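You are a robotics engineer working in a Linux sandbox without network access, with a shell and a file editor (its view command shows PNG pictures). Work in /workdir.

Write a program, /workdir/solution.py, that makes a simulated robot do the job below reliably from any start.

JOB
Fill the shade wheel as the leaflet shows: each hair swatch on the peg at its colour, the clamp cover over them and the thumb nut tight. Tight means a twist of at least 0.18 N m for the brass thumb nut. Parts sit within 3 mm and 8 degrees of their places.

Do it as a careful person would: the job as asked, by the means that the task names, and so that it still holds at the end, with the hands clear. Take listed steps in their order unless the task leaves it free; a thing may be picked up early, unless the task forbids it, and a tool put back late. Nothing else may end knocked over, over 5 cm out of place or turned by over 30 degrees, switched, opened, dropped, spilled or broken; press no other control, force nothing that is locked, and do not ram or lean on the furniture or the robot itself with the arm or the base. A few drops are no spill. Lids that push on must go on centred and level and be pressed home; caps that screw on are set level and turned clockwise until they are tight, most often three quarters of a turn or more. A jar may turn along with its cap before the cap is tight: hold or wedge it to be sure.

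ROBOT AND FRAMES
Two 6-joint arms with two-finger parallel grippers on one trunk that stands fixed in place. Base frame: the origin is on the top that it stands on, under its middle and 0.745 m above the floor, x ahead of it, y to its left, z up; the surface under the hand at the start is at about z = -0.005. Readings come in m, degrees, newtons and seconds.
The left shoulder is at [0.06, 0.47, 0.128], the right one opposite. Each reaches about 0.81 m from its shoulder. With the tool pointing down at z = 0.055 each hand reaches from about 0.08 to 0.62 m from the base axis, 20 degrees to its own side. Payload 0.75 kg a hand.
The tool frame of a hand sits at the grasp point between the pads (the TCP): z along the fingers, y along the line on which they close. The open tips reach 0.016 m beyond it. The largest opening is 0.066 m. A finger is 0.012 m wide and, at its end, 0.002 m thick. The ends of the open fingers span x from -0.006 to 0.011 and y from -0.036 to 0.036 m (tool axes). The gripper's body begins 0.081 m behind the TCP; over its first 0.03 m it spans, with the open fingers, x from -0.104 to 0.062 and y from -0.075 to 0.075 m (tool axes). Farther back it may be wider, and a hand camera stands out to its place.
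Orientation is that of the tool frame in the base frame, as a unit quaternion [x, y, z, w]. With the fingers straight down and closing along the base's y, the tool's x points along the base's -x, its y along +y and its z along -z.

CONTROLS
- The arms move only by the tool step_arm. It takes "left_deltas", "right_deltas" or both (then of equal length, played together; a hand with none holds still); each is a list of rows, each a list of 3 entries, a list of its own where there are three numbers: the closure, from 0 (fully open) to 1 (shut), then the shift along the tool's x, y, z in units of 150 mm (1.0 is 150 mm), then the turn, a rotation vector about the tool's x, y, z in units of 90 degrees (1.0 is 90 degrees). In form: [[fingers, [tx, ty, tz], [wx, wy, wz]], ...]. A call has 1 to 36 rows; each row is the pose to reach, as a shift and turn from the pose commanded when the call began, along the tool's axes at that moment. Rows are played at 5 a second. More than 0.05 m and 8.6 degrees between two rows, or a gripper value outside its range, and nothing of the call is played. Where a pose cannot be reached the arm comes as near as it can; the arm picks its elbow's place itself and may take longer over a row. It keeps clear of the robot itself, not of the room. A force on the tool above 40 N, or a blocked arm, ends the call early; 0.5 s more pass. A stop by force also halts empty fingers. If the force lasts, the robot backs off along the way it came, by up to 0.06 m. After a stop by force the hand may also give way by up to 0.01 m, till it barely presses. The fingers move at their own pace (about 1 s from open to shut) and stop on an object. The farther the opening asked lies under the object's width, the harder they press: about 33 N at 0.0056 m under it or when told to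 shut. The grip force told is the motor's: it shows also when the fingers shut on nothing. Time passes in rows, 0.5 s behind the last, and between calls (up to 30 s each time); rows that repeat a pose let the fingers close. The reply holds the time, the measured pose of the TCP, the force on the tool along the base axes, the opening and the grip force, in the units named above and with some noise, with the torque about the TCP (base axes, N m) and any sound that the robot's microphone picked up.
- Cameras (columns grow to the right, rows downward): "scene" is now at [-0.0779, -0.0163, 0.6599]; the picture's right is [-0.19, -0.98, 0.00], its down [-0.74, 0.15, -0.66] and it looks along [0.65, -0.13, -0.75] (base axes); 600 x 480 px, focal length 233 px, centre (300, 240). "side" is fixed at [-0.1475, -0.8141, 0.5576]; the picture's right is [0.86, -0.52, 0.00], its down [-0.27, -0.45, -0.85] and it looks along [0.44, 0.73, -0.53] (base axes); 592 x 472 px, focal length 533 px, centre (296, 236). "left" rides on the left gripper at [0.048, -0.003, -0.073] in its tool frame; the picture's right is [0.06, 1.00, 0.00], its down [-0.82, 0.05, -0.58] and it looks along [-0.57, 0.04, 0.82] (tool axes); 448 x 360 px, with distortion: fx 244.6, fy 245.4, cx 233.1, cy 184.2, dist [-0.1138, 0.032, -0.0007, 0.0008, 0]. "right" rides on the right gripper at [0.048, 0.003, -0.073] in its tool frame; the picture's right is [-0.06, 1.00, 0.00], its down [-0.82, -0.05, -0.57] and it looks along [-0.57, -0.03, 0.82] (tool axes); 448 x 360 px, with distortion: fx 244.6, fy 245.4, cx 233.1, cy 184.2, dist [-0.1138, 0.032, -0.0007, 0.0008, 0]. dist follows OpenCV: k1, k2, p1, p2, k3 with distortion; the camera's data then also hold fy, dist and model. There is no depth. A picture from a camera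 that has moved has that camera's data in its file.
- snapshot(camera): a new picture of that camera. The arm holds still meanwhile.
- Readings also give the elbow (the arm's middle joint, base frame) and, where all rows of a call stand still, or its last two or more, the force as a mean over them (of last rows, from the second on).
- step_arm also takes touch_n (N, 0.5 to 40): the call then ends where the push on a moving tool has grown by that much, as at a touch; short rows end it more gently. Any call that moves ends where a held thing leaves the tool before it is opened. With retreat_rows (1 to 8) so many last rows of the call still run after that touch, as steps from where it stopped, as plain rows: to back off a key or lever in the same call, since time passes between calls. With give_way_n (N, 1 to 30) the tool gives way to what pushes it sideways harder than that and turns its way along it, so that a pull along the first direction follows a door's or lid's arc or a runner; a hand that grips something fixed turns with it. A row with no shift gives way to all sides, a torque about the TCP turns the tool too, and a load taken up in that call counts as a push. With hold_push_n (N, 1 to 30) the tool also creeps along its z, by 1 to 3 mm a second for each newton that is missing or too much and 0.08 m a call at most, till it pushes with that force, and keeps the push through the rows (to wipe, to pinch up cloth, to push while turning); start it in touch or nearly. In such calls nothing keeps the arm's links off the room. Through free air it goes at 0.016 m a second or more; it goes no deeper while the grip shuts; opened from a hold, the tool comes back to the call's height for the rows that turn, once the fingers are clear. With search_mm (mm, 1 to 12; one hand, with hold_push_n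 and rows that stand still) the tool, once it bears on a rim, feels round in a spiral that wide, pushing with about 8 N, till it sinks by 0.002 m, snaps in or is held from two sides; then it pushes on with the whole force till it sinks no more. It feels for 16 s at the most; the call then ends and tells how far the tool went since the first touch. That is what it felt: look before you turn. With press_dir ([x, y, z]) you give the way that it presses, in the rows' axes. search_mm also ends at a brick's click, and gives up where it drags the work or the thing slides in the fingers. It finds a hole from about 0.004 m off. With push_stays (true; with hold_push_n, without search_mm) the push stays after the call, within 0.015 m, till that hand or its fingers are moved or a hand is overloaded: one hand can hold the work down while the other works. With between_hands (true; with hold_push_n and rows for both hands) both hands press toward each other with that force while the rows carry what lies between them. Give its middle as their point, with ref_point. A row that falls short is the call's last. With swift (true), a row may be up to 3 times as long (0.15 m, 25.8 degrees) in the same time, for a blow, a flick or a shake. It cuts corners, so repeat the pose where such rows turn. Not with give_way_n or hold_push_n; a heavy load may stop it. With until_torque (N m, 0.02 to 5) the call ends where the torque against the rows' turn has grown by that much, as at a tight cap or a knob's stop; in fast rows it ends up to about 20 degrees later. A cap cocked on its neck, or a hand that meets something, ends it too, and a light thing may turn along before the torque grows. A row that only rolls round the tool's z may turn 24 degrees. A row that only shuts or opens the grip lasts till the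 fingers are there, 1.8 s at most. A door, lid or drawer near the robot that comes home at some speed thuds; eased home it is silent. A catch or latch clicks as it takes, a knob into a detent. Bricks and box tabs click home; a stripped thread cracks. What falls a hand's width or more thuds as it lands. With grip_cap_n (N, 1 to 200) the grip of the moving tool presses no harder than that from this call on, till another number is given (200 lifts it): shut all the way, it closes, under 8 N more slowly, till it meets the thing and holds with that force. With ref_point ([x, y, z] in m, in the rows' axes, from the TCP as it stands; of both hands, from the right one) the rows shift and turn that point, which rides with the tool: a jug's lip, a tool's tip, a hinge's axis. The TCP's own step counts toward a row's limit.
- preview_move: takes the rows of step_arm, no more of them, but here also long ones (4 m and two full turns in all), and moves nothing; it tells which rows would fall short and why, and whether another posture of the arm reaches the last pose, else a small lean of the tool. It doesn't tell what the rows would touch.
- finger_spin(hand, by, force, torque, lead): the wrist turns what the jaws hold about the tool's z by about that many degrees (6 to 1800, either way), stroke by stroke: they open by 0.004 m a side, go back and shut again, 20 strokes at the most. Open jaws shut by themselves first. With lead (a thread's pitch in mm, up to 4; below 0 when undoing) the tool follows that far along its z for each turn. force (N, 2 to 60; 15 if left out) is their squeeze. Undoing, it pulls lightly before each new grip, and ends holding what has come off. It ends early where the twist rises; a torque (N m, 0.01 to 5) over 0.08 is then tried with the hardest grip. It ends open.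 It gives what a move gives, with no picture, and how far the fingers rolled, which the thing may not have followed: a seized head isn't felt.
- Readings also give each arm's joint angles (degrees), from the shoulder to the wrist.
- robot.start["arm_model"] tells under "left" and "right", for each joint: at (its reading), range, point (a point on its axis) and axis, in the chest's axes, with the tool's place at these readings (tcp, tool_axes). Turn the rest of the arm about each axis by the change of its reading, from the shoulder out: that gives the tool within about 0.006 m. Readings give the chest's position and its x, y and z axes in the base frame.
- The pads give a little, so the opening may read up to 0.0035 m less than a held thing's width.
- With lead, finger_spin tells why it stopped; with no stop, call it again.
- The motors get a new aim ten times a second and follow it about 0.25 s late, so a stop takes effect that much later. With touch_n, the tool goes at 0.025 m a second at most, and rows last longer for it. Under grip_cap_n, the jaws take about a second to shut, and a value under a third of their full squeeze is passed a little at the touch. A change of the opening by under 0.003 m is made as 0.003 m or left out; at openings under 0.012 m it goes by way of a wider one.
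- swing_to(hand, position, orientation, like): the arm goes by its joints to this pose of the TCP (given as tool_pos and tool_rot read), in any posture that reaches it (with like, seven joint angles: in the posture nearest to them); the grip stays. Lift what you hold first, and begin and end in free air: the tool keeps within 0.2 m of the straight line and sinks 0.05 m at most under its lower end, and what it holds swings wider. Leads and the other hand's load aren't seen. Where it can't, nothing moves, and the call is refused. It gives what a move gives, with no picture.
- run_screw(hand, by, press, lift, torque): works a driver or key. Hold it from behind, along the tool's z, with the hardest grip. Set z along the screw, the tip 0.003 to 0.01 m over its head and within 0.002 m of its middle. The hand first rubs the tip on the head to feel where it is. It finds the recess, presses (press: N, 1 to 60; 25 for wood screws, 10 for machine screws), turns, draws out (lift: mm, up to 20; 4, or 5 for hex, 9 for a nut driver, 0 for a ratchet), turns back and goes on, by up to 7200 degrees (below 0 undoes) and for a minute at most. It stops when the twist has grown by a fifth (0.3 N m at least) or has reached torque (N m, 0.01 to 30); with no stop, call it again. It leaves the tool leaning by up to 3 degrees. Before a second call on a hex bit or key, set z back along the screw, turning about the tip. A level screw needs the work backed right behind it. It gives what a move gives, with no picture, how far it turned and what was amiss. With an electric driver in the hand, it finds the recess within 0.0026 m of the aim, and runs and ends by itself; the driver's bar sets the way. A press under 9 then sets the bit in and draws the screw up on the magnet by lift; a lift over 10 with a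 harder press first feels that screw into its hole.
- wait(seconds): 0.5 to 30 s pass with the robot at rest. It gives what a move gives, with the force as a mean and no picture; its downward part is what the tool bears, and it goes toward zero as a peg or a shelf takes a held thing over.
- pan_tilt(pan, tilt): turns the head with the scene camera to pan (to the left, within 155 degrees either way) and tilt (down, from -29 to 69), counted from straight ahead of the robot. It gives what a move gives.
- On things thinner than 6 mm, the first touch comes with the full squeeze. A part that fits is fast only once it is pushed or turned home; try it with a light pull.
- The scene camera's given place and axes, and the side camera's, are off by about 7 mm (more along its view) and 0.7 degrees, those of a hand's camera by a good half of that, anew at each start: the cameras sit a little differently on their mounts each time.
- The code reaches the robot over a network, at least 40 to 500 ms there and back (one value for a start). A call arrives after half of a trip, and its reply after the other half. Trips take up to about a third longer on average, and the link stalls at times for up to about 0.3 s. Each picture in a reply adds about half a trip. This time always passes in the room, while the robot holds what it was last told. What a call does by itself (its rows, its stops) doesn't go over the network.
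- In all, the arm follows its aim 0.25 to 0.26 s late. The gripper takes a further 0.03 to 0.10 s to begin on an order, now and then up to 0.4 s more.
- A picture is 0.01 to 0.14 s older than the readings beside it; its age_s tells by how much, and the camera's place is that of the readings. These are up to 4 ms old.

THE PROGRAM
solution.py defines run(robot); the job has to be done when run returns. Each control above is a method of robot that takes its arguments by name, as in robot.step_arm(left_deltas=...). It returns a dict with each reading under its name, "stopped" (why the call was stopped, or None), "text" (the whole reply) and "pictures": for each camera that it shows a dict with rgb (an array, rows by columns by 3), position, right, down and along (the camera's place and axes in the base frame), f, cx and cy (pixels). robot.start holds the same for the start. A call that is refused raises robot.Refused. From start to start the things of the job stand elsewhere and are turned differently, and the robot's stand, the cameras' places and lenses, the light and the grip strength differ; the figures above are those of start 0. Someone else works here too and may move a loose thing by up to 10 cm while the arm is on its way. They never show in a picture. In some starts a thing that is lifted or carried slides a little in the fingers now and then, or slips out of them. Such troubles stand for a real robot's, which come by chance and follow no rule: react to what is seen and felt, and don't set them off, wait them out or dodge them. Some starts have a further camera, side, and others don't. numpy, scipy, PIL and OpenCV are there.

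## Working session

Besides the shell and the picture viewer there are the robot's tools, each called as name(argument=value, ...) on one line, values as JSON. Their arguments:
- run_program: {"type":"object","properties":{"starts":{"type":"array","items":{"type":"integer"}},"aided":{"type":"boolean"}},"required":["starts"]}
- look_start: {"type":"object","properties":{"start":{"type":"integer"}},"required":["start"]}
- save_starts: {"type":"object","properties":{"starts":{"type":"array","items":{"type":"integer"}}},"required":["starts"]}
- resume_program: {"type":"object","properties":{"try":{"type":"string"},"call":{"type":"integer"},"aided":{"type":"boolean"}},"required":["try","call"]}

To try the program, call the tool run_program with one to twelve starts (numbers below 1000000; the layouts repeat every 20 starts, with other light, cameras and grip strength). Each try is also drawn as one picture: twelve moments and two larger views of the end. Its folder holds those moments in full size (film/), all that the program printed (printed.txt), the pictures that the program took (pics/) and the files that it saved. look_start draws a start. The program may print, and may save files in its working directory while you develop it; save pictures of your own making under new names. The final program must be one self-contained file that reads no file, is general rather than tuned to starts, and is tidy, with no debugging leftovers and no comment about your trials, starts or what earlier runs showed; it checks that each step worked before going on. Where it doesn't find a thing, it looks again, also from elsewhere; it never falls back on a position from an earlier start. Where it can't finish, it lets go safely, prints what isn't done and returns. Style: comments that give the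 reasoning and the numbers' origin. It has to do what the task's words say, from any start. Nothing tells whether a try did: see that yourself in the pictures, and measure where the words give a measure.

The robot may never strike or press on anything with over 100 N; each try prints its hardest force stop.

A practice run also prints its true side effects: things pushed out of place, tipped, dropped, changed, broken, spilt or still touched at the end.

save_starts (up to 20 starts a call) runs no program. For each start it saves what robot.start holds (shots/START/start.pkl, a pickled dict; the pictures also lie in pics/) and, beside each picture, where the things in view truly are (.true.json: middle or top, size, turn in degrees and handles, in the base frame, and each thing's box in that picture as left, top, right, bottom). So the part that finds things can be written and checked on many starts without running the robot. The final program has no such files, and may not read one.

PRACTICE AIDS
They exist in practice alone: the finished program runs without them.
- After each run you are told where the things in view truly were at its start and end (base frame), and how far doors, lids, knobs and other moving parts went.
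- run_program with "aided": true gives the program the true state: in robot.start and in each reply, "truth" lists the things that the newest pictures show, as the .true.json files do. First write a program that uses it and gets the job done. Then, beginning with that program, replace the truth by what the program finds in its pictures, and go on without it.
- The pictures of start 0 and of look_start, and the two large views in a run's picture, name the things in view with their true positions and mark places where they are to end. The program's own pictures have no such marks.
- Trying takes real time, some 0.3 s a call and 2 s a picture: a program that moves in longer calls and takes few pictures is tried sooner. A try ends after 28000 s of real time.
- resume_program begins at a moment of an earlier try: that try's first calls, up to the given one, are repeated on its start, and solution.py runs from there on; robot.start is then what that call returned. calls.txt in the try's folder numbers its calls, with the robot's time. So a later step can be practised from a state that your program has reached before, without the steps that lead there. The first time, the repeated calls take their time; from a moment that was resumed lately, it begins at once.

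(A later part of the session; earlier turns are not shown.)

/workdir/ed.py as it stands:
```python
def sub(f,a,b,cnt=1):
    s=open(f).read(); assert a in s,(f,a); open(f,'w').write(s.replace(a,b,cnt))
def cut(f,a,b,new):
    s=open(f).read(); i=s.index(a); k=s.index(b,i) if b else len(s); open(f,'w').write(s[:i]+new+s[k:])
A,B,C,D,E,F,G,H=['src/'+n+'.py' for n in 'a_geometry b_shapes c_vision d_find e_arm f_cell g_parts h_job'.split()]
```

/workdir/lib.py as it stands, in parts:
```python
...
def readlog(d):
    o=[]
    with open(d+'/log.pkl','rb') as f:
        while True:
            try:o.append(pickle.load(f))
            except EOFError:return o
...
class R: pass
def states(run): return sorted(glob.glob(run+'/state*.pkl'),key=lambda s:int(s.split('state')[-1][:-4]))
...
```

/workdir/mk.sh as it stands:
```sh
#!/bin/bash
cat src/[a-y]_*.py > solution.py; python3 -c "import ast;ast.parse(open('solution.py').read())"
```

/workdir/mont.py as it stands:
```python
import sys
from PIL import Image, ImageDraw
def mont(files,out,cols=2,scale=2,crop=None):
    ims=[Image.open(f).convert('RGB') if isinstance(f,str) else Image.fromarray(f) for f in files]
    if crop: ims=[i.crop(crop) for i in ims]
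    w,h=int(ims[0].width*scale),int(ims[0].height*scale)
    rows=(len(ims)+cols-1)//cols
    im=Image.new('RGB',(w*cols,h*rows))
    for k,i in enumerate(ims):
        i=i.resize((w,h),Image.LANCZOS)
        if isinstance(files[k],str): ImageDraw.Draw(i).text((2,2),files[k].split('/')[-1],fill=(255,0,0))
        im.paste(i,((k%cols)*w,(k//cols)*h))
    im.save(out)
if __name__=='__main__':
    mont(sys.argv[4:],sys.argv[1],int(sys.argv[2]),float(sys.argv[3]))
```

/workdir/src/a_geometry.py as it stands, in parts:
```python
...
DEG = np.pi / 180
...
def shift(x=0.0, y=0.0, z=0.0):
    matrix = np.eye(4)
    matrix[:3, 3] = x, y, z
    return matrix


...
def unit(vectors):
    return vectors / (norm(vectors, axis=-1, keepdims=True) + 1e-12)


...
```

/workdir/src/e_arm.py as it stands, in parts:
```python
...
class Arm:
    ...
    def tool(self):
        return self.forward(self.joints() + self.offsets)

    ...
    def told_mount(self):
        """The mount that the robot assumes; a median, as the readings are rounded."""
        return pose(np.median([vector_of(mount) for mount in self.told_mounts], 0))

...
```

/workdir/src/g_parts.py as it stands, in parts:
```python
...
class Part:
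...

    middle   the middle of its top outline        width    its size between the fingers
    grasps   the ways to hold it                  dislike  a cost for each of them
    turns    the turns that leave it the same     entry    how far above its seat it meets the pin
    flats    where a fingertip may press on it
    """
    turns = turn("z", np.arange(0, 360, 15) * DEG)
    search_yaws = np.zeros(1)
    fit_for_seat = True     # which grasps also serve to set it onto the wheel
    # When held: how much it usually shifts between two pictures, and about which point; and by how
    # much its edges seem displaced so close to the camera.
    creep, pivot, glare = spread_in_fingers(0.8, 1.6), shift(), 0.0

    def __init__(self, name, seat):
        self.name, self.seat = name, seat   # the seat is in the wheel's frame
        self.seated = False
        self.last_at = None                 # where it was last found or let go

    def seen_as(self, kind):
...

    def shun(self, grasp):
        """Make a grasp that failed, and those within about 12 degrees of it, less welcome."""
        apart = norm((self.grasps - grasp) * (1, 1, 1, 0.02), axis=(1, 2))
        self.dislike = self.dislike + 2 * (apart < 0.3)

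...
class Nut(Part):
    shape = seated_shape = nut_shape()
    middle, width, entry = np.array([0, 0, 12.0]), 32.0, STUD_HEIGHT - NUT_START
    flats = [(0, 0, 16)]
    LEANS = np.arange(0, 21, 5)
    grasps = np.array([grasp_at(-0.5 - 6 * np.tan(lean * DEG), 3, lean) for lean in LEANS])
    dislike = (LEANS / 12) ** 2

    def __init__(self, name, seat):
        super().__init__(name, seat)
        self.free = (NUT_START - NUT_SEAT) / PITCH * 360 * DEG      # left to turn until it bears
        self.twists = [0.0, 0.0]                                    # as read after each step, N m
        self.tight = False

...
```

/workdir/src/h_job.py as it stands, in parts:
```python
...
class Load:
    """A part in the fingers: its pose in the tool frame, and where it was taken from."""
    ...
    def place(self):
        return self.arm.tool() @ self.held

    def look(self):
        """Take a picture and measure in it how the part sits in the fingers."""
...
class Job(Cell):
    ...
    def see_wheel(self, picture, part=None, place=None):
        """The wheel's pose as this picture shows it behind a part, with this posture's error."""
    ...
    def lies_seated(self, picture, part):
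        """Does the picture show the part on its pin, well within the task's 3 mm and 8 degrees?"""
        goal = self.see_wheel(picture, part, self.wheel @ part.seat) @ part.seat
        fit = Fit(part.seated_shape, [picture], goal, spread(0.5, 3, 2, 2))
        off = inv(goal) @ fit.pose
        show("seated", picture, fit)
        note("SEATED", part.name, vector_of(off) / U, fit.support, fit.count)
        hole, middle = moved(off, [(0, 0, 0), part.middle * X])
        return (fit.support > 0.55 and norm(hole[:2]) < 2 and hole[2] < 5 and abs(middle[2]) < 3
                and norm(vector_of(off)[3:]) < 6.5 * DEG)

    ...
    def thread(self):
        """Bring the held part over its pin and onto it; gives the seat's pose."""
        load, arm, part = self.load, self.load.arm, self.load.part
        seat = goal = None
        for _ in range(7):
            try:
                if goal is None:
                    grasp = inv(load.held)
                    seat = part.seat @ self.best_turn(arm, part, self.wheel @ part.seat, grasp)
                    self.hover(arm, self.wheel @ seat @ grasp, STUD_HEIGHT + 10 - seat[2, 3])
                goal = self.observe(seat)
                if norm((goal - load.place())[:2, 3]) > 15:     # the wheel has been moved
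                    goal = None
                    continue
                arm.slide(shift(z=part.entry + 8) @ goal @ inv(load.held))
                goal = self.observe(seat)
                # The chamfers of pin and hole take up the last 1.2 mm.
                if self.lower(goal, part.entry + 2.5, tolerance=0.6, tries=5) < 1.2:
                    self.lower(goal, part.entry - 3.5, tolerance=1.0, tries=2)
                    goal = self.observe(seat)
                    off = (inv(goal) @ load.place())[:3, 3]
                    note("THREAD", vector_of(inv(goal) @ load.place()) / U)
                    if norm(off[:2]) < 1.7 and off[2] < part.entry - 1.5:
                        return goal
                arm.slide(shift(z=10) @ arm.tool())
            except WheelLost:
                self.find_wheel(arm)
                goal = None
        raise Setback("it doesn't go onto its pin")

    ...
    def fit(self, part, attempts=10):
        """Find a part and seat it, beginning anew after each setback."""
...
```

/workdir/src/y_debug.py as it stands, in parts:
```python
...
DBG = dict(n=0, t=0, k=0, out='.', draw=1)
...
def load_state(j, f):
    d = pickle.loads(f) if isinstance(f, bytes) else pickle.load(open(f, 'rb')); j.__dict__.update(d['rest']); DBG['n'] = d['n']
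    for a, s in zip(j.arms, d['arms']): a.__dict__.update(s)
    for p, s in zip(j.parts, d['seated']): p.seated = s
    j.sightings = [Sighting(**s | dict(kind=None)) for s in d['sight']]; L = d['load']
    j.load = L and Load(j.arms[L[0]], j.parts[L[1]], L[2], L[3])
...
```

View /tmp/m.png

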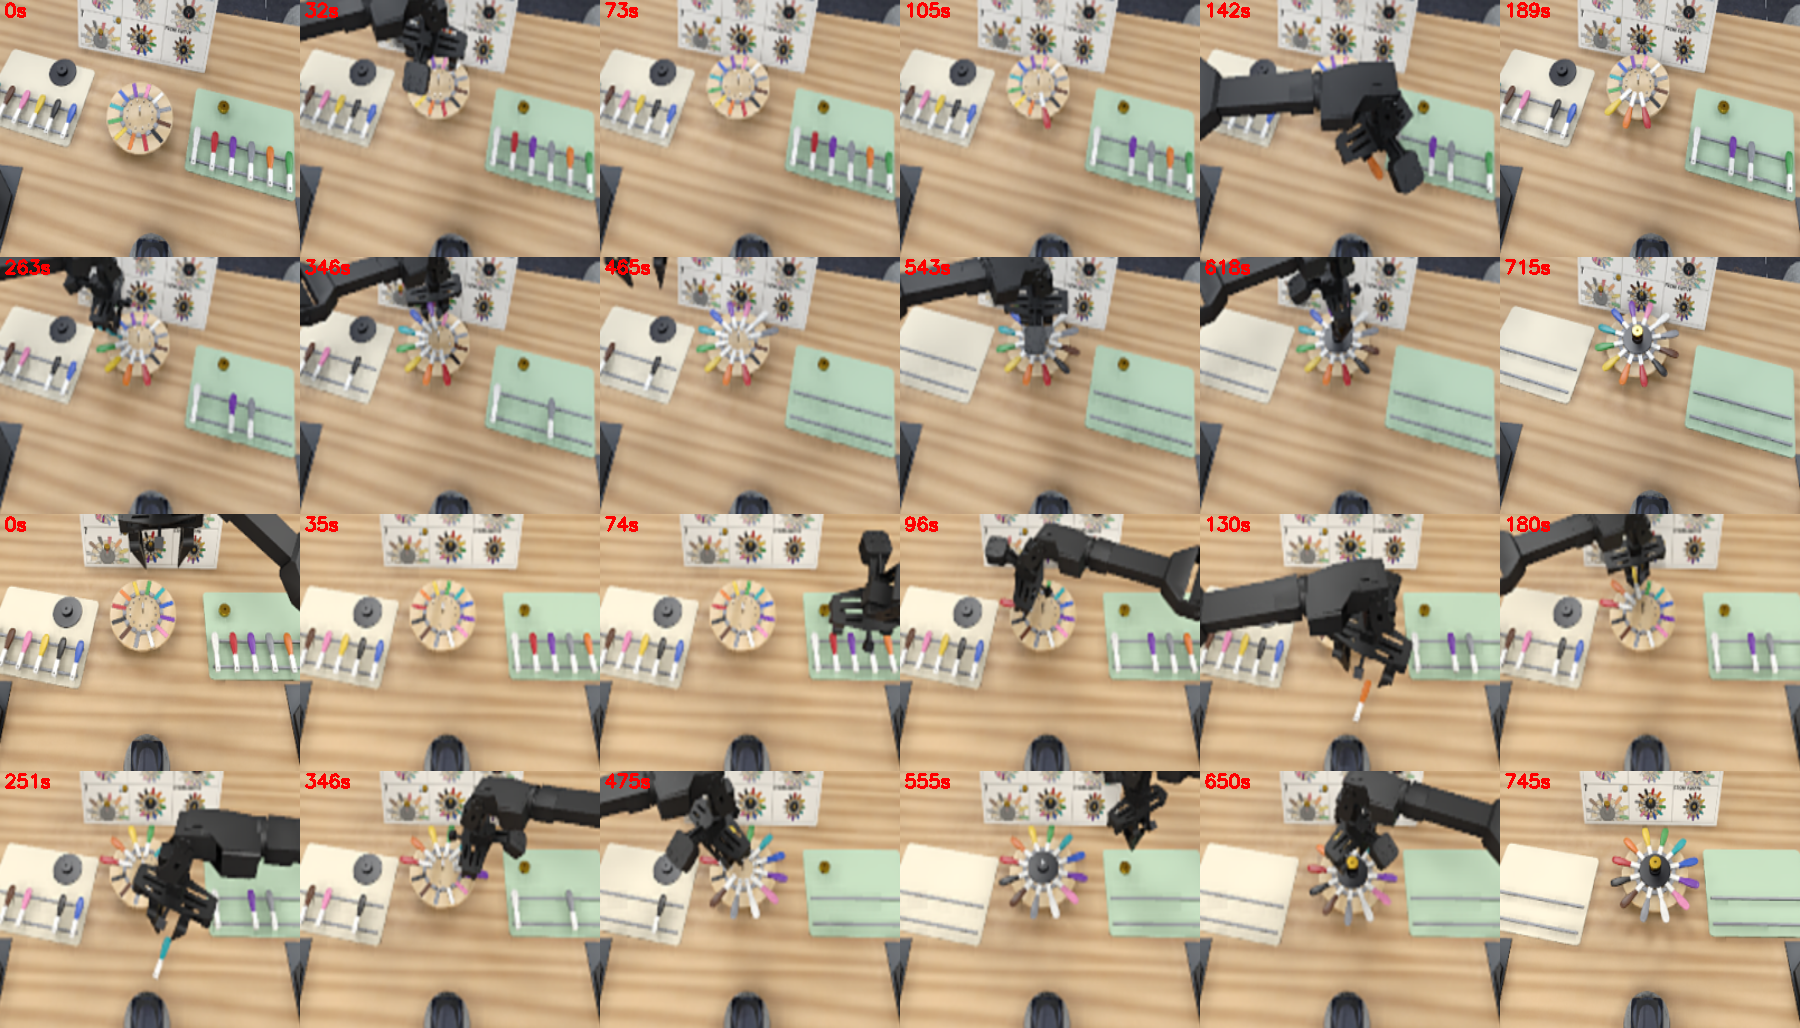

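run_program(starts=[160006,200010])

```text
start 160006: the program ran to its end; ended at 574 s after 493 calls; force stops 0; side effects: none; picture: runs/050_start160006/film.png
truly, at the start (base frame, m): shade wheel stand middle [0.26, 0.042, 0.032], turned -82.0 degrees; red hair swatch middle [0.21, -0.174, 0.01], turned -6.0 degrees; orange hair swatch middle [0.196, -0.324, 0.01], turned -6.0 degrees; yellow hair swatch middle [0.276, 0.339, 0.01], turned -13.0 degrees; green hair swatch middle [0.191, -0.374, 0.01], turned -6.0 degrees; teal hair swatch middle [0.309, 0.486, 0.01], turned -13.0 degrees; blue hair swatch middle [0.254, 0.242, 0.01], turned -13.0 degrees; purple hair swatch middle [0.206, -0.224, 0.01], turned -6.0 degrees; pink hair swatch middle [0.287, 0.388, 0.01], turned -13.0 degrees; white hair swatch middle [0.215, -0.125, 0.01], turned -6.0 degrees; grey hair swatch middle [0.201, -0.274, 0.01], turned -6.0 degrees; brown hair swatch middle [0.298, 0.437, 0.01], turned -13.0 degrees; black hair swatch middle [0.265, 0.29, 0.01], turned -13.0 degrees; clamp cover middle [0.384, 0.261, 0.007], turned 13.0 degrees; brass thumb nut middle [0.332, -0.231, 0.007], turned 75.0 degrees; green parts board middle [0.256, -0.254, -0.001], turned -96.0 degrees
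truly, at the end (base frame, m): shade wheel stand middle [0.26, 0.043, 0.032], turned -84.0 degrees; red hair swatch middle [0.336, 0.049, 0.041], turned 5.0 degrees; orange hair swatch middle [0.33, 0.01, 0.041], turned -25.0 degrees; yellow hair swatch middle [0.304, -0.02, 0.041], turned -54.0 degrees; green hair swatch middle [0.267, -0.034, 0.041], turned -85.0 degrees; teal hair swatch middle [0.228, -0.028, 0.041], turned -114.0 degrees; blue hair swatch middle [0.197, -0.002, 0.041], turned -144.0 degrees; purple hair swatch middle [0.183, 0.035, 0.041], turned -174.0 degrees; pink hair swatch middle [0.189, 0.074, 0.041], turned 157.0 degrees; white hair swatch middle [0.214, 0.105, 0.041], turned 126.0 degrees; grey hair swatch middle [0.251, 0.119, 0.041], turned 96.0 degrees; brown hair swatch middle [0.291, 0.112, 0.041], turned 65.0 degrees; black hair swatch middle [0.322, 0.087, 0.041], turned 35.0 degrees; clamp cover middle [0.259, 0.042, 0.053], turned -13.0 degrees; brass thumb nut middle [0.26, 0.043, 0.069], turned -148.0 degrees; cream parts board middle [0.333, 0.352, -0.001], turned -103.0 degrees
Done: the wheel is filled and clamped tight.

start 200010: the program ran to its end; ended at 674 s after 539 calls; force stops 0; side effects: none; picture: runs/050_start200010/film.png
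truly, at the start (base frame, m): shade wheel stand middle [0.315, 0.013, 0.036], turned -12.0 degrees; red hair swatch middle [0.236, -0.236, 0.014], turned 0.0 degrees; orange hair swatch middle [0.236, -0.386, 0.014], turned 0.0 degrees; yellow hair swatch middle [0.228, 0.289, 0.014], turned -9.0 degrees; green hair swatch middle [0.236, -0.436, 0.014], turned 0.0 degrees; teal hair swatch middle [0.251, 0.438, 0.014], turned -9.0 degrees; blue hair swatch middle [0.212, 0.191, 0.014], turned -9.0 degrees; purple hair swatch middle [0.236, -0.286, 0.014], turned 0.0 degrees; pink hair swatch middle [0.235, 0.339, 0.014], turned -9.0 degrees; white hair swatch middle [0.236, -0.186, 0.014], turned 0.0 degrees; grey hair swatch middle [0.236, -0.336, 0.014], turned 0.0 degrees; brown hair swatch middle [0.243, 0.388, 0.014], turned -9.0 degrees; black hair swatch middle [0.22, 0.24, 0.014], turned -9.0 degrees; clamp cover middle [0.34, 0.237, 0.011], turned -99.0 degrees; brass thumb nut middle [0.342, -0.223, 0.011], turned 163.0 degrees; cream parts board middle [0.284, 0.306, 0.003], turned -99.0 degrees
truly, at the end (base frame, m): shade wheel stand middle [0.313, 0.016, 0.036], turned -19.0 degrees; red hair swatch middle [0.338, 0.089, 0.045], turned 71.0 degrees; orange hair swatch middle [0.371, 0.068, 0.045], turned 41.0 degrees; yellow hair swatch middle [0.388, 0.032, 0.045], turned 11.0 degrees; green hair swatch middle [0.385, -0.009, 0.045], turned -19.0 degrees; teal hair swatch middle [0.364, -0.042, 0.045], turned -49.0 degrees; blue hair swatch middle [0.328, -0.059, 0.045], turned -79.0 degrees; purple hair swatch middle [0.289, -0.057, 0.045], turned -109.0 degrees; pink hair swatch middle [0.255, -0.034, 0.045], turned -139.0 degrees; white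 hair swatch middle [0.237, 0.001, 0.045], turned -168.0 degrees; grey hair swatch middle [0.239, 0.041, 0.045], turned 162.0 degrees; brown hair swatch middle [0.262, 0.074, 0.045], turned 131.0 degrees; black hair swatch middle [0.298, 0.092, 0.045], turned 101.0 degrees; clamp cover middle [0.313, 0.016, 0.057], turned -133.0 degrees; brass thumb nut middle [0.313, 0.016, 0.073], turned 3.0 degrees; green parts board middle [0.289, -0.311, 0.003], turned -90.0 degrees
Done: the wheel is filled and clamped tight.
```

```bash
cd /workdir && for r in 050_start160006 050_start200010; do awk '/plan thumb nut/{f=1} f{print substr($0,1,150)} /SEATED thumb/{exit}' runs/$r/notes.txt; echo; done; for r in runs/03[6-9]* runs/04* runs/050*; do [ -f $r/notes.txt ] && awk -v r=$r '/plan thumb nut/{f=1} f&&/grasp/{g=$4" "$5} f&&/THREAD/{print substr(r,6),g,$0}' $r/notes.txt; done | cut -c1-120
```

```text
[386 429s] plan thumb nut 0.96 0.00 0.00
[386 429s]   grasp right 2
[394 439s] relocate [ 0.16  0.74 -0.99 -0.01 -0.02 -0.00] 0.93 74 71 0 -2.59
[396 440s] relocate [-0.02 -0.01 -0.04 -0.00 -0.02 -0.00] 0.89 107 105 0 -2.63
[397 442s]    at 1.23 [0.40 0.16 0.67] [1.90 1.60 6.10] 404.84
[400 444s] held [-0.35 -0.01  0.24 -0.09 -0.86  0.00] 0.73 22 22 30.50
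[404 451s] held [-0.09 -0.20  0.80  0.11 -0.90 -0.00] 1.00 30 26 30.50
[404 451s] wheel [ 0.48  0.56  0.28  0.20 -0.14  0.12] [0.95] 295
[406 452s] held [-0.09  0.03  0.77 -0.03 -0.77  0.00] 0.93 28 27 30.50
[406 452s] wheel [-0.01 -0.22  0.37  0.17 -0.18  0.00] [0.94] 295
[407 453s]    at 74.50 [0.16 1.16 0.31] [1.70 3.10 4.80] 523.66
[408 454s]    at 74.50 [0.22 0.30 1.03] [ -7.30 -17.70  -3.00] 524.83
[409 455s]    at 68.50 [-0.09 -0.45  0.43] [1.30 4.60 9.90] 523.08
[410 455s] held [-0.43  0.02  0.47 -0.02 -0.89 -0.00] 0.93 28 28 30.80
[410 455s] wheel [ 0.04 -0.07  0.23  0.18 -0.13 -0.13] [0.93] 301
[410 455s] THREAD [-0.86 -0.27  1.67 -0.01 -1.64  0.08]
[411 456s]    at 67.36 [-0.39 -0.75 -1.27] [ 9.00 24.70 -0.90] 521.81
[415 459s] wheel [ 0.09 -0.50  0.06  0.24 -0.16 -0.06] [0.95] 355
[415 459s] SEATED thumb nut [ 0.32  0.31  1.55 -1.65  1.64  0.00] 0.95 38

[434 526s] plan thumb nut 0.85 0.00 0.31
[434 526s]   grasp right 2
[442 537s] relocate [-0.17  0.43 -0.17  0.01 -0.02  0.00] 0.86 69 70 0 1.53
[444 538s] relocate [-0.02  0.01 -0.02 -0.00 -0.01  0.00] 0.88 105 107 0 1.51
[445 540s]    at 5.38 [-0.12 -0.57  0.06] [2.50 2.50 6.50] 416.91
[448 542s] held [-0.18 -0.23  0.81  0.09 -0.87  0.00] 0.84 26 25 30.40
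[452 549s] held [-0.02  0.09  0.95 -0.09 -0.69  0.00] 1.00 32 29 30.40
[452 549s] wheel [ 0.15  0.44 -0.34  0.11 -0.03  0.18] [0.94] 258
[454 551s] held [-0.03  0.01  0.63  0.00 -0.29  0.00] 0.97 31 28 30.40
[454 551s] wheel [ 0.09 -0.11 -0.27  0.07 -0.04 -0.01] [0.94] 255
[455 552s]    at 78.05 [0.50 1.44 0.44] [3.10 4.90 5.80] 521.65
[456 553s]    at 78.05 [-0.24  0.51 -0.17] [-10.50 -19.20  -4.20] 523.51
[457 554s]    at 72.05 [-0.10 -0.20 -0.06] [ 6.10  9.90 13.00] 522.42
[458 554s] held [-0.16  0.08  0.63 -0.06 -0.53  0.00] 0.91 29 29 30.40
[458 554s] wheel [ 0.21  0.29 -0.40  0.12  0.05 -0.00] [0.92] 230
[458 554s] THREAD [-0.13  0.40  2.32 -0.01 -1.38  0.07]
[459 555s]    at 70.91 [-0.43 -0.04 -1.82] [ 6.00  9.20 11.60] 522.42
[463 559s] wheel [-0.37 -0.48 -0.29  0.17 -0.07 -0.08] [0.93] 340
[463 559s] SEATED thumb nut [ 0.14  0.02  2.59 -0.07  0.83  0.00] 0.97 39

038_start3050 right 2 [457 665s] THREAD [-0.45 -0.28  2.04 -0.11 -1.40  0.17]
042_start15062 right 0 [470 632s] THREAD [-0.59  0.47  1.96  0.03 -0.74 -0.18]
042_start16063 right 0 [569 705s] THREAD [ 0.15  0.25 -0.00 -0.15  0.96 -0.31]
042_start17064 right 0 [463 494s] THREAD [-1.51  0.43  1.05 -0.18  1.99 -0.21]
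042_start3050 right 2 [480 694s] THREAD [-0.12  0.02  1.49  0.25 -1.39 -0.30]
046_start16063 right 0 [765 1068s] THREAD [-0.01 -0.08  1.62 -0.08  0.75  0.02]
047_start13060 right 0 [788 1161s] THREAD [-0.98  0.09  1.04  0.08  0.04  0.05]
048_start14061 right 2 [864 1086s] THREAD [ 0.23  0.13  1.98 -0.05 -0.84  0.06]
048_start15062 right 0 [887 1353s] THREAD [-0.56 -0.06  1.55 -0.19 -1.44  0.03]
048_start16063 right 0 [961 1364s] THREAD [-0.02 -0.07  1.65 -0.18  1.99 -0.09]
050_start160006 right 2 [410 455s] THREAD [-0.86 -0.27  1.67 -0.01 -1.64  0.08]
050_start200010 right 2 [458 554s] THREAD [-0.13  0.40  2.32 -0.01 -1.38  0.07]
```

```bash
cd /workdir && cat runs/049_start160006/pics/455_right.json; echo; cat > rm.py <<'EOF'
import sys,json
from lib import *
from PIL import Image
def go(s,first,last):
    run='runs/050_start%d'%s; L=readlog(run); r=R(); r.start=L[0][2]; r.Refused=KeyError
    j=Job(r); load_state(j,states(run)[-2]); DBG['out']='/tmp'; a=j.arms[1]; nut=j.parts[-1]
    a.told_mounts=[a.told_mount()]*40; a.reading=dict(a.reading,right_opening=0.0305)
    load=Load(a,nut,inv(nut.grasps[2])@shift(z=1),None); j.load=load
    for f in sorted(glob.glob('runs/049_start%d/pics/*_right.png'%s)):
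        n=int(f.split('/')[-1][:3])
        if not first<=n<=last: continue
        d=json.load(open(f[:-3]+'json')); d['rgb']=np.array(Image.open(f).convert('RGB'))
        r.snapshot=lambda camera:dict(pictures=dict(right=d))
        try:
            p=load.look(); tool=p.camera@inv(a.mount); place=tool@load.held
            w=j.see_wheel(p,nut,place)
            print(n,'wheel',w[:3,3],'tilt',w[:2,2]/DEG,'nut-seat',place[:3,3]-(w@nut.seat)[:3,3],'nut tilt',place[:2,2]/DEG,'held',load.held[:3,3],'tool',tool[:3,3])
        except Setback as e: print(n,e)
go(160006,444,510); print(); go(200010,490,600)
EOF
python3 rm.py
```

```text
{"position": [0.2736, 0.0614, 0.1712], "right": [0.765, -0.6423, -0.0469], "down": [-0.589, -0.7274, 0.3521], "along": [-0.2602, -0.2418, -0.9348], "f": 244.6, "cx": 233.1, "cy": 184.2, "fy": 245.4, "dist": [-0.1138, 0.032, -0.0007, 0.0008, 0], "model": "radial", "age_s": 0.052}
444 the wheel isn't where it was
449 wheel [262.02  38.49  36.42] tilt [-0.03  0.04] nut-seat [-0.86 -1.61 10.35] nut tilt [-0.56 -0.03] held [ 2.23 -0.14 17.13] tool [257.68  32.29  93.05]
451 wheel [261.95  38.58  36.35] tilt [-0.03  0.02] nut-seat [-0.85 -1.51 10.71] nut tilt [0.01 0.68] held [ 2.47 -0.13 16.34] tool [257.59  32.38  92.52]
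455 wheel [261.80  38.26  36.87] tilt [-0.02 -0.05] nut-seat [0.84 0.71 2.94] nut tilt [-0.11  0.43] held [ 2.97 -0.04 16.21] tool [258.63  33.71  84.90]
457 wheel [259.83  33.66  37.34] tilt [-0.03 -0.03] nut-seat [ 2.18  4.15 11.97] nut tilt [0.47 1.24] held [ 3.07 -0.04 15.77] tool [258.08  32.68  94.03]
459 wheel [259.64  33.40  36.69] tilt [-0.04 -0.07] nut-seat [ 0.29 -0.95 11.26] nut tilt [0.51 1.42] held [ 3.29 -0.04 15.38] tool [255.70  27.33  92.23]
463 wheel [259.38  33.11  36.87] tilt [-0.04 -0.03] nut-seat [1.04 0.73 3.87] nut tilt [0.16 0.92] held [ 3.39 -0.01 15.39] tool [255.99  28.53  84.91]
465 wheel [257.86  29.22  38.31] tilt [-0.07 -0.20] nut-seat [1.22 1.32 6.68] nut tilt [0.57 2.02] held [ 3.42 -0.01 15.22] tool [254.75  25.44  89.12]
467 wheel [257.55  28.27  36.49] tilt [-0.04 -0.04] nut-seat [-1.10 -0.44 13.06] nut tilt [0.80 1.63] held [ 3.55 -0.03 15.09] tool [251.94  22.78  93.51]
472 wheel [257.49  28.48  36.79] tilt [-0.04 -0.09] nut-seat [1.12 0.94 4.27] nut tilt [-0.05  0.60] held [ 3.75 -0.08 15.16] tool [253.73  23.86  84.85]
474 wheel [255.47  23.44  37.67] tilt [-0.06 -0.14] nut-seat [ 2.00  3.06 11.75] nut tilt [0.33 1.25] held [ 3.73  0.04 15.11] tool [252.58  21.18  93.25]
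476 wheel [255.42  23.20  36.78] tilt [-0.05 -0.09] nut-seat [-0.35 -0.83 12.52] nut tilt [1.00 1.76] held [ 3.84 -0.03 14.76] tool [250.30  17.17  92.85]
480 wheel [255.44  23.49  37.01] tilt [-0.03 -0.17] nut-seat [1.06 0.99 4.24] nut tilt [0.27 0.77] held [ 3.86 -0.12 15.18] tool [251.53  18.84  85.03]
482 wheel [253.61  18.44  37.37] tilt [-0.03 -0.19] nut-seat [ 2.21  4.30 11.98] nut tilt [0.42 1.27] held [ 3.78 -0.05 15.16] tool [250.93  17.36  93.21]
485 wheel [253.48  18.01  36.60] tilt [-0.11 -0.13] nut-seat [-0.93 -0.84 11.49] nut tilt [0.98 1.55] held [ 3.90 -0.08 14.82] tool [247.72  11.78  91.65]
490 wheel [253.56  17.96  36.95] tilt [-0.05 -0.15] nut-seat [1.15 1.08 4.54] nut tilt [0.36 0.16] held [ 4.12 -0.08 15.04] tool [249.56  13.05  84.99]
492 wheel [252.08  13.71  37.19] tilt [-0.04 -0.19] nut-seat [ 2.57  4.94 13.27] nut tilt [0.51 0.45] held [ 4.07 -0.09 15.06] tool [249.57  12.78  94.05]
494 wheel [251.73  13.40  36.85] tilt [-0.03 -0.23] nut-seat [ 0.48 -0.66 12.34] nut tilt [1.00 1.66] held [ 4.15 -0.06 14.88] tool [247.13   7.18  92.73]
500 wheel [251.51  13.22  37.01] tilt [-0.05 -0.23] nut-seat [1.21 1.19 4.56] nut tilt [0.15 0.06] held [ 4.35 -0.07 15.17] tool [247.21   8.21  85.06]
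502 wheel [250.62   9.14  38.36] tilt [-0.03 -0.28] nut-seat [ 2.12  3.57 10.91] nut tilt [0.43 0.74] held [ 4.28 -0.12 15.13] tool [247.37   6.70  92.84]
504 wheel [250.16   8.46  36.79] tilt [-0.04 -0.23] nut-seat [ 0.07 -0.73 12.48] nut tilt [0.88 1.34] held [ 4.27 -0.07 15.15] tool [244.91   1.94  92.96]
508 wheel [250.42   8.29  36.91] tilt [-0.05 -0.27] nut-seat [1.11 1.17 4.58] nut tilt [0.45 0.49] held [ 4.48 -0.08 15.19] tool [245.93   3.21  84.99]

496 it isn't in the fingers as it should be
498 it isn't in the fingers as it should be
501 the wheel isn't where it was
505 the wheel isn't where it was
517 it isn't in the fingers as it should be
520 it isn't in the fingers as it should be
522 it isn't in the fingers as it should be
525 the wheel isn't where it was
529 the wheel isn't where it was
533 wheel [311.36   9.50  40.29] tilt [-0.04  0.04] nut-seat [ 1.97  0.07 14.44] nut tilt [0.18 0.31] held [ 3.03  0.01 17.53] tool [311.99   3.34 101.34]
535 wheel [311.21   9.27  40.57] tilt [-0.08  0.06] nut-seat [ 0.22  0.09 11.79] nut tilt [-0.07 -0.36] held [ 3.06 -0.03 17.68] tool [310.00   2.91  99.04]
540 wheel [311.35   9.18  40.60] tilt [-0.11  0.02] nut-seat [0.89 1.28 5.15] nut tilt [-0.33 -1.15] held [ 3.07  0.04 18.25] tool [310.63   3.69  92.91]
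542 wheel [310.00   6.85  40.97] tilt [-0.11  0.02] nut-seat [ 1.59  2.70 12.92] nut tilt [-0.35 -1.07] held [ 2.98  0.00 18.51] tool [310.06   2.86 101.34]
544 wheel [309.94   6.58  40.61] tilt [-0.13  0.00] nut-seat [-0.55  0.97 12.78] nut tilt [-0.03 -0.65] held [ 3.00  0.02 18.44] tool [308.03   0.94 100.81]
548 wheel [309.83   6.67  40.78] tilt [-0.12 -0.06] nut-seat [0.90 1.45 4.71] nut tilt [-0.68 -1.90] held [ 3.06  0.03 18.71] tool [309.13   0.98  92.99]
550 wheel [307.96   3.03  40.72] tilt [-0.13 -0.03] nut-seat [ 2.18  4.08 13.32] nut tilt [-0.48 -1.57] held [ 3.01  0.01 18.78] tool [308.61   0.08 101.65]
552 wheel [307.66   2.89  40.73] tilt [-0.13 -0.08] nut-seat [-0.31  0.24 12.11] nut tilt [-0.13 -1.03] held [ 2.96 -0.05 18.81] tool [306.06  -3.68 100.59]
560 wheel [307.87   2.83  40.87] tilt [-0.14 -0.10] nut-seat [0.86 1.47 4.37] nut tilt [-0.66 -1.86] held [ 3.11  0.01 19.05] tool [307.12  -3.02  93.06]
562 wheel [305.44  -1.81  41.38] tilt [-0.05 -0.00] nut-seat [0.92 1.51 4.42] nut tilt [-0.09 -0.71] held [ 3.03  0.01 19.23] tool [305.02  -7.14  93.98]
564 wheel [304.65  -2.94  40.87] tilt [-0.08 -0.12] nut-seat [0.69 1.35 4.38] nut tilt [-0.07 -0.47] held [ 2.94 -0.04 19.46] tool [304.23  -8.36  93.71]
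568 wheel [303.87  -3.32  40.47] tilt [-0.08 -0.19] nut-seat [0.77 1.35 4.10] nut tilt [-0.05 -0.47] held [ 2.89 -0.02 19.59] tool [303.53  -8.72  93.19]
570 wheel [301.60  -7.64  42.76] tilt [0.00 0.13] nut-seat [0.84 1.33 3.95] nut tilt [0.50 0.63] held [ 2.83 -0.03 19.72] tool [301.60 -12.48  95.61]
572 wheel [300.65  -8.80  40.58] tilt [-0.11 -0.14] nut-seat [0.58 1.25 4.12] nut tilt [0.34 0.01] held [ 2.85 -0.11 19.75] tool [300.54 -14.10  93.56]
579 wheel [298.15 -13.64  40.78] tilt [-0.12 -0.02] nut-seat [0.01 0.03 3.58] nut tilt [1.79 3.16] held [ 2.50 -0.14 20.25] tool [298.15 -18.54  94.17]
582 wheel [297.48 -14.75  41.26] tilt [-0.22 -0.35] nut-seat [0.35 0.86 3.84] nut tilt [ 0.14 -0.23] held [ 2.70 -0.04 20.45] tool [297.42 -20.48  94.71]
586 wheel [297.81 -14.43  40.54] tilt [-0.12 -0.16] nut-seat [0.64 1.41 3.78] nut tilt [-0.39 -1.01] held [ 2.88  0.00 20.33] tool [297.82 -20.09  93.62]
591 it isn't in the fingers as it should be
596 wheel [297.73 -14.36  40.06] tilt [-0.11 -0.07] nut-seat [1.01 2.51 5.00] nut tilt [-0.60 -0.60] held [ 3.37 -0.63 30.80] tool [299.07 -15.23 105.87]
```

```bash
cd /workdir && cat > ns.py <<'EOF'
import glob,re,numpy as np
num=lambda s:np.array([float(x) for x in re.findall(r'\[([^\]]*)\]',s)[1].split()])
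for f in sorted(glob.glob('runs/0[2-5]*/notes.txt')):
    L=open(f).read().split('\n'); i=[k for k,l in enumerate(L) if 'SEATED' in l and 'nut' in l]
    if not i: continue
    i=i[0]; a=max([k for k in range(i) if 'relocate' in L[k]] or [0])
    try:
        held=[num(l)[:3] for l in L[a:i] if '] held' in l]; th=[num(l)[:3] for l in L[a:i] if 'THREAD' in l]; at=[l for l in L[a:i] if '   at' in l][-1]
        N=[float(l.split()[3]) for l in L[i:] if '] NUT' in l]
        print(f[5:-10].ljust(16),'drift',np.round(np.sum(held,0),1),'thread',len(th),th[-1],'rest %.1f'%(0.5-num(at)[2]),'kin %.1f'%(0.5-num(at)[2]-np.sum(held,0)[2]),'seated',num(L[i])[:3],N[:1],N[-1:])
    except Exception as e: print(f,e)
EOF
python3 ns.py | cut -c1-170
```

```text
020_start24      drift [-0.1  0.2  0.6] thread 1 [-0.19  0.04  1.53] rest 1.5 kin 0.9 seated [-0.04 -0.1   0.58] [] []
020_start27      drift [-0.3  0.3  2.2] thread 1 [-0.56  0.28  1.52] rest 1.3 kin -0.9 seated [ 0.06 -0.09 -0.35] [] []
020_start31      drift [-0.3 -0.2  1.9] thread 1 [ 0.39 -0.28  2.5 ] rest 1.2 kin -0.7 seated [-0.01 -0.2   0.65] [] []
020_start36      drift [-0.4 -0.3  0.4] thread 1 [ 0.65 -0.27  0.18] rest -0.4 kin -0.7 seated [ 0.17  0.2  -1.35] [] []
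021_start30      drift [-0.9 -0.1  2.6] thread 1 [-0.47  0.4   2.72] rest 2.8 kin 0.2 seated [ 0.16 -0.07  2.62] [] []
021_start33      drift [-0.3  0.2  1.7] thread 1 [-0.42  0.09  0.98] rest 0.9 kin -0.8 seated [-0.05  0.01 -1.29] [] []
024_start26      drift [-0.6 -0.   1.8] thread 1 [-0.15 -0.02  1.13] rest 1.1 kin -0.7 seated [-0.03  0.03 -0.91] [] []
024_start28      drift [-0.1 -0.1  0.4] thread 1 [-0.3   0.11  1.25] rest 0.5 kin 0.1 seated [ 0.06  0.07 -1.35] [] []
024_start32      drift [-0.4  0.2  1.9] thread 1 [-0.44  0.56  1.08] rest 1.1 kin -0.8 seated [ 0.21 -0.03 -0.69] [] []
024_start34      drift [-0.2 -0.3  0.2] thread 1 [-0.27  0.    0.24] rest 0.2 kin 0.1 seated [ 0.16  0.11 -1.05] [] []
026_start35      drift [0.3 0.5 0.6] thread 1 [-0.07  0.23  0.55] rest 0.0 kin -0.6 seated [ 0.19  0.01 -0.55] [] []
026_start37      drift [-0.5 -0.1  2.7] thread 1 [0.28 0.01 2.36] rest 2.3 kin -0.4 seated [ 0.01 -0.03  2.28] [] []
026_start38      drift [-1.   0.1  0.8] thread 1 [-0.38  0.14  0.59] rest 0.7 kin -0.1 seated [ 0.07  0.01 -0.12] [] []
026_start39      drift [-0.6 -0.1  1.8] thread 1 [-0.05  0.12  1.53] rest 1.5 kin -0.3 seated [0.07 0.02 1.39] [] []
026_start40      drift [-0.3  0.2  0.8] thread 1 [-0.06 -0.17  0.81] rest 0.8 kin 0.1 seated [0.   0.14 0.9 ] [] []
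026_start48      drift [-0.5  0.5  0.9] thread 1 [-0.74  0.13  1.17] rest 1.3 kin 0.4 seated [-0.07 -0.05 -0.42] [] []
027_start33      drift [-0.7  0.4  0.1] thread 1 [0.36 0.12 1.8 ] rest 0.7 kin 0.6 seated [-0.11  0.13 -0.69] [] []
034_start41      drift [0.2 0.5 2.2] thread 1 [-0.25  0.03  1.98] rest 2.1 kin -0.0 seated [-0.06  0.01  1.3 ] [] []
034_start42      drift [-1.   0.2 -1.2] thread 1 [-0.71  0.27  1.89] rest 1.9 kin 3.1 seated [ 0.11 -0.06 -0.42] [] []
034_start43      drift [-0.7 -0.  -0. ] thread 1 [-0.95 -0.42  1.45] rest 1.5 kin 1.5 seated [0.15 0.03 0.56] [] []
034_start44      drift [ 0.2  0.2 -1. ] thread 1 [-0.39 -0.3   2.01] rest -0.6 kin 0.4 seated [-0.23  0.14 -1.26] [] []
034_start45      drift [-0.4  0.3  3.2] thread 1 [-0.69  0.18  2.23] rest 2.1 kin -1.0 seated [0.22 0.02 1.28] [] []
034_start46      drift [-0.2 -0.   2. ] thread 1 [-0.35  0.53  0.84] rest 0.9 kin -1.0 seated [ 0.1  -0.1  -1.88] [] []
038_start3050    drift [-0.5 -0.   2.4] thread 1 [-0.45 -0.28  2.04] rest 2.1 kin -0.3 seated [0.27 0.15 1.87] [] []
042_start15062   drift [-0.6  0.4  1.8] thread 1 [-0.59  0.47  1.96] rest 2.0 kin 0.2 seated [0.13 0.09 1.09] [30.42] [24.5]
042_start16063   drift [-0.2 -0.  -0.6] thread 1 [ 0.15  0.25 -0.  ] rest -0.0 kin 0.6 seated [-0.02  0.02  0.14] [30.68] [24.11]
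042_start17064   drift [-1.1  0.2 -2.3] thread 1 [-1.51  0.43  1.05] rest 1.1 kin 3.4 seated [-0.1  -0.1  -1.54] [30.03] [24.26]
042_start3050    drift [-0.2 -0.   2.3] thread 1 [-0.12  0.02  1.49] rest 1.5 kin -0.8 seated [ 0.22 -0.05  2.33] [29.51] [24.12]
046_start16063   drift [-0.4  0.   0.1] thread 1 [-0.01 -0.08  1.62] rest 0.2 kin 0.1 seated [-0.06  0.16 -0.35] [30.78] [24.61]
047_start13060   drift [-0.8  0.3  0.9] thread 1 [-0.98  0.09  1.04] rest 1.0 kin 0.1 seated [0.03 0.07 0.2 ] [29.76] [24.38]
048_start14061   drift [-0.3  0.3  1.2] thread 1 [0.23 0.13 1.98] rest 1.2 kin 0.0 seated [-0.06  0.1  -1.44] [29.86] [24.37]
048_start15062   drift [-1.   0.4  1.7] thread 1 [-0.56 -0.06  1.55] rest 1.2 kin -0.5 seated [0.15 0.17 0.56] [29.81] [24.01]
048_start16063   drift [-0.4  0.  -0.6] thread 1 [-0.02 -0.07  1.65] rest -0.3 kin 0.3 seated [-0.17 -0.1  -1.55] [29.36] [23.7]
050_start160006  drift [-1.  -0.2  2.3] thread 1 [-0.86 -0.27  1.67] rest 1.8 kin -0.5 seated [0.32 0.31 1.55] [29.67] [23.56]
050_start200010  drift [-0.4 -0.   3. ] thread 1 [-0.13  0.4   2.32] rest 2.3 kin -0.7 seated [0.14 0.02 2.59] [29.61] [24.55]
```

```bash
cd /workdir && cat > ns2.py <<'EOF'
import glob,re,numpy as np,collections
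np.set_printoptions(precision=2,suppress=True,linewidth=150)
num=lambda s:np.array([float(x) for x in re.findall(r'\[([^\]]*)\]',s)[1].split()])
T=collections.defaultdict(list);S=collections.defaultdict(list);C=collections.defaultdict(list)
for f in sorted(glob.glob('runs/03[4-9]*/notes.txt')+glob.glob('runs/0[45]*/notes.txt')):
    th=[]
    for l in open(f):
        if 'THREAD' in l: th.append(num(l))
        if 'SEATED' in l and th:
            k='swatch' if 'swatch' in l else 'cover' if 'cover' in l else 'nut'
            T[k]+=th; C[k].append(len(th)); S[k].append(np.r_[num(l),float(l.split()[-2])])
            if len(th)>1: print(f,l[:36],np.array(th)[:,:3].tolist())
            th=[]
q=[0,5,50,95,99,100]
for k,e in (('swatch',7),('cover',27),('nut',5)):
    t=np.array(T[k]);s=np.array(S[k]);print(k,len(s),np.bincount(C[k]))
    print(' lateral',np.percentile(np.hypot(t[:,0],t[:,1]),q),'z over limit',np.percentile(t[:,2]-e+1.5,q))
    print(' seated lat',np.percentile(np.hypot(s[:,0],s[:,1]),q),'z',np.percentile(s[:,2],q),'\n ang',np.percentile(np.linalg.norm(s[:,3:6],axis=1),q),'sup',np.percentile(s[:,6],q))
EOF
python3 ns2.py
```

```text
runs/034_start41/notes.txt [128 162s] SEATED yellow swatch [-0. [[0.04, 0.14, 5.71], [-0.15, -0.0, 2.07]]
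runs/034_start46/notes.txt [105 140s] SEATED orange swatch [-0. [[-0.57, 0.93, 5.61], [-0.22, 0.37, 4.56]]
runs/042_start15062/notes.txt [140 203s] SEATED green swatch [-0.1 [[-0.21, -0.6, 6.03], [-0.06, -0.29, 4.04]]
runs/042_start16063/notes.txt [221 284s] SEATED teal swatch [-0.51 [[-0.38, 0.39, 5.53], [-1.03, 0.84, 6.61], [0.39, -0.82, 3.67]]
runs/042_start3050/notes.txt [80 132s] SEATED red swatch [-0.68 - [[0.79, -0.01, 5.62], [-0.11, -0.54, 5.88], [-0.34, 0.14, 3.22]]
runs/048_start15062/notes.txt [346 535s] SEATED blue swatch [-0.66 [[0.55, 0.87, 5.99], [-0.3, -0.43, 2.92]]
runs/048_start15062/notes.txt [827 1278s] SEATED black swatch [-0. [[-1.3, -0.65, 6.38], [-0.48, -0.09, 5.07]]
swatch 287 [  0 280   5   2]
 lateral [0.03 0.09 0.44 0.92 1.09 1.45] z over limit [-5.12 -3.55 -2.12 -0.44  0.49  1.11]
 seated lat [0.02 0.11 0.34 0.63 0.7  0.86] z [-0.98 -0.19  0.73  2.25  2.93  3.51] 
 ang [0.1  0.35 0.98 3.86 4.12 4.52] sup [0.78 0.86 0.98 1.   1.   1.  ]
cover 18 [ 0 18]
 lateral [0.16 0.26 0.55 1.04 1.15 1.18] z over limit [-4.57 -4.55 -3.09 -1.44 -1.19 -1.13]
 seated lat [0.02 0.03 0.3  0.54 0.71 0.75] z [0.61 0.63 1.21 1.57 1.81 1.87] 
 ang [0.56 0.65 0.99 1.32 1.34 1.34] sup [1. 1. 1. 1. 1. 1.]
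nut 18 [ 0 18]
 lateral [0.07 0.08 0.55 1.12 1.48 1.57] z over limit [-3.5  -2.79 -1.84 -1.26 -1.2  -1.18]
 seated lat [0.03 0.06 0.16 0.33 0.42 0.45] z [-1.88 -1.6   0.38  2.37  2.55  2.59] 
 ang [0.3  0.44 0.93 2.12 2.29 2.33] sup [0.7  0.74 0.8  0.97 0.97 0.97]
```

```bash
cd /workdir && cat > /tmp/e5.py <<'EOF'
from ed import *
sub(G, '''    fit_for_seat = True     # which grasps also serve to set it onto the wheel
''', '''    fit_for_seat = True     # which grasps also serve to set it onto the wheel
    doubt = 0.0             # how far its distance from the camera may be misjudged
''')
sub(G, '''    def shun(self, grasp):''', '''    def off_seat(self, seat, place, camera):
        """Its pose in its seat's frame, with the benefit of the doubt about its distance."""
        sight = unit((place - camera)[:3, 3])
        along = np.clip((seat - place)[:3, 3] @ sight, -self.doubt, self.doubt)
        return inv(seat) @ shift(*along * sight) @ place

    def shun(self, grasp):''')
sub(G, '''    flats = [(0, 0, 16)]
''', '''    flats = [(0, 0, 16)]
    doubt = 3.0     # only its hole gives the scale, and 0.3 px of that radius make 3 mm
''')
sub(H, "        off = inv(goal) @ fit.pose\n", "        off = part.off_seat(goal, fit.pose, picture.camera)\n")
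sub(H, "                    off = (inv(goal) @ load.place())[:3, 3]\n", "                    off = part.off_seat(goal, load.place(), arm.tool() @ arm.mount)[:3, 3]\n")
EOF
python3 - < /tmp/e5.py && sed -i "s/print(n,'wheel'.*/o=nut.off_seat(w@nut.seat,place,p.camera)[:3,3]; print(n,o,norm(o[:2])<1.7 and o[2]<3.5,end=' | ')/" rm.py && python3 rm.py | grep -v "^[0-9]* [it]" ; ./mk.sh
```

```text
449 [-1.71 -2.09  7.49] False | 451 [-1.69 -2.00  7.85] False | 455 [0.33 0.02 0.05] True | 457 [2.00 3.29 9.10] False | 459 [-0.42 -1.56  8.39] False | 463 [0.53 0.06 0.98] True | 465 [0.72 0.60 3.80] False | 467 [-1.75 -0.95 10.19] False | 472 [0.61 0.34 1.37] True | 474 [1.58 2.40 8.85] False | 476 [-1.00 -1.37  9.65] False | 480 [0.54 0.42 1.34] True | 482 [1.82 3.67 9.08] False | 485 [-1.56 -1.35  8.61] False | 490 [0.64 0.54 1.63] True | 492 [ 2.20  4.36 10.36] False | 494 [-0.13 -1.20  9.45] False | 500 [0.72 0.69 1.64] True | 502 [1.68 3.04 7.99] False | 504 [-0.52 -1.22  9.59] False | 508 [0.61 0.67 1.66] True | 
533 [-0.14 -1.84 11.51] False | 535 [-0.47 -0.13  8.85] False | 540 [ 0.89 -0.52  2.20] True | 542 [ 2.41 -0.94  9.97] False | 544 [0.25 0.80 9.84] False | 548 [ 1.09 -0.52  1.75] True | 550 [ 3.91 -1.30 10.36] False | 552 [-0.38  0.42  9.17] False | 560 [ 1.11 -0.50  1.41] True | 562 [ 1.07 -0.56  1.48] True | 564 [ 0.85 -0.38  1.43] True | 568 [ 0.86 -0.47  1.15] True | 570 [ 0.77 -0.53  1.02] True | 572 [ 0.69 -0.30  1.19] True | 579 [-0.80  0.19  0.71] True | 582 [ 0.24 -0.20  0.91] True | 586 [ 0.88 -0.47  0.83] True | 591 it isn't in the fingers as it should be
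596 [ 1.52 -0.74  2.19] True | 
```

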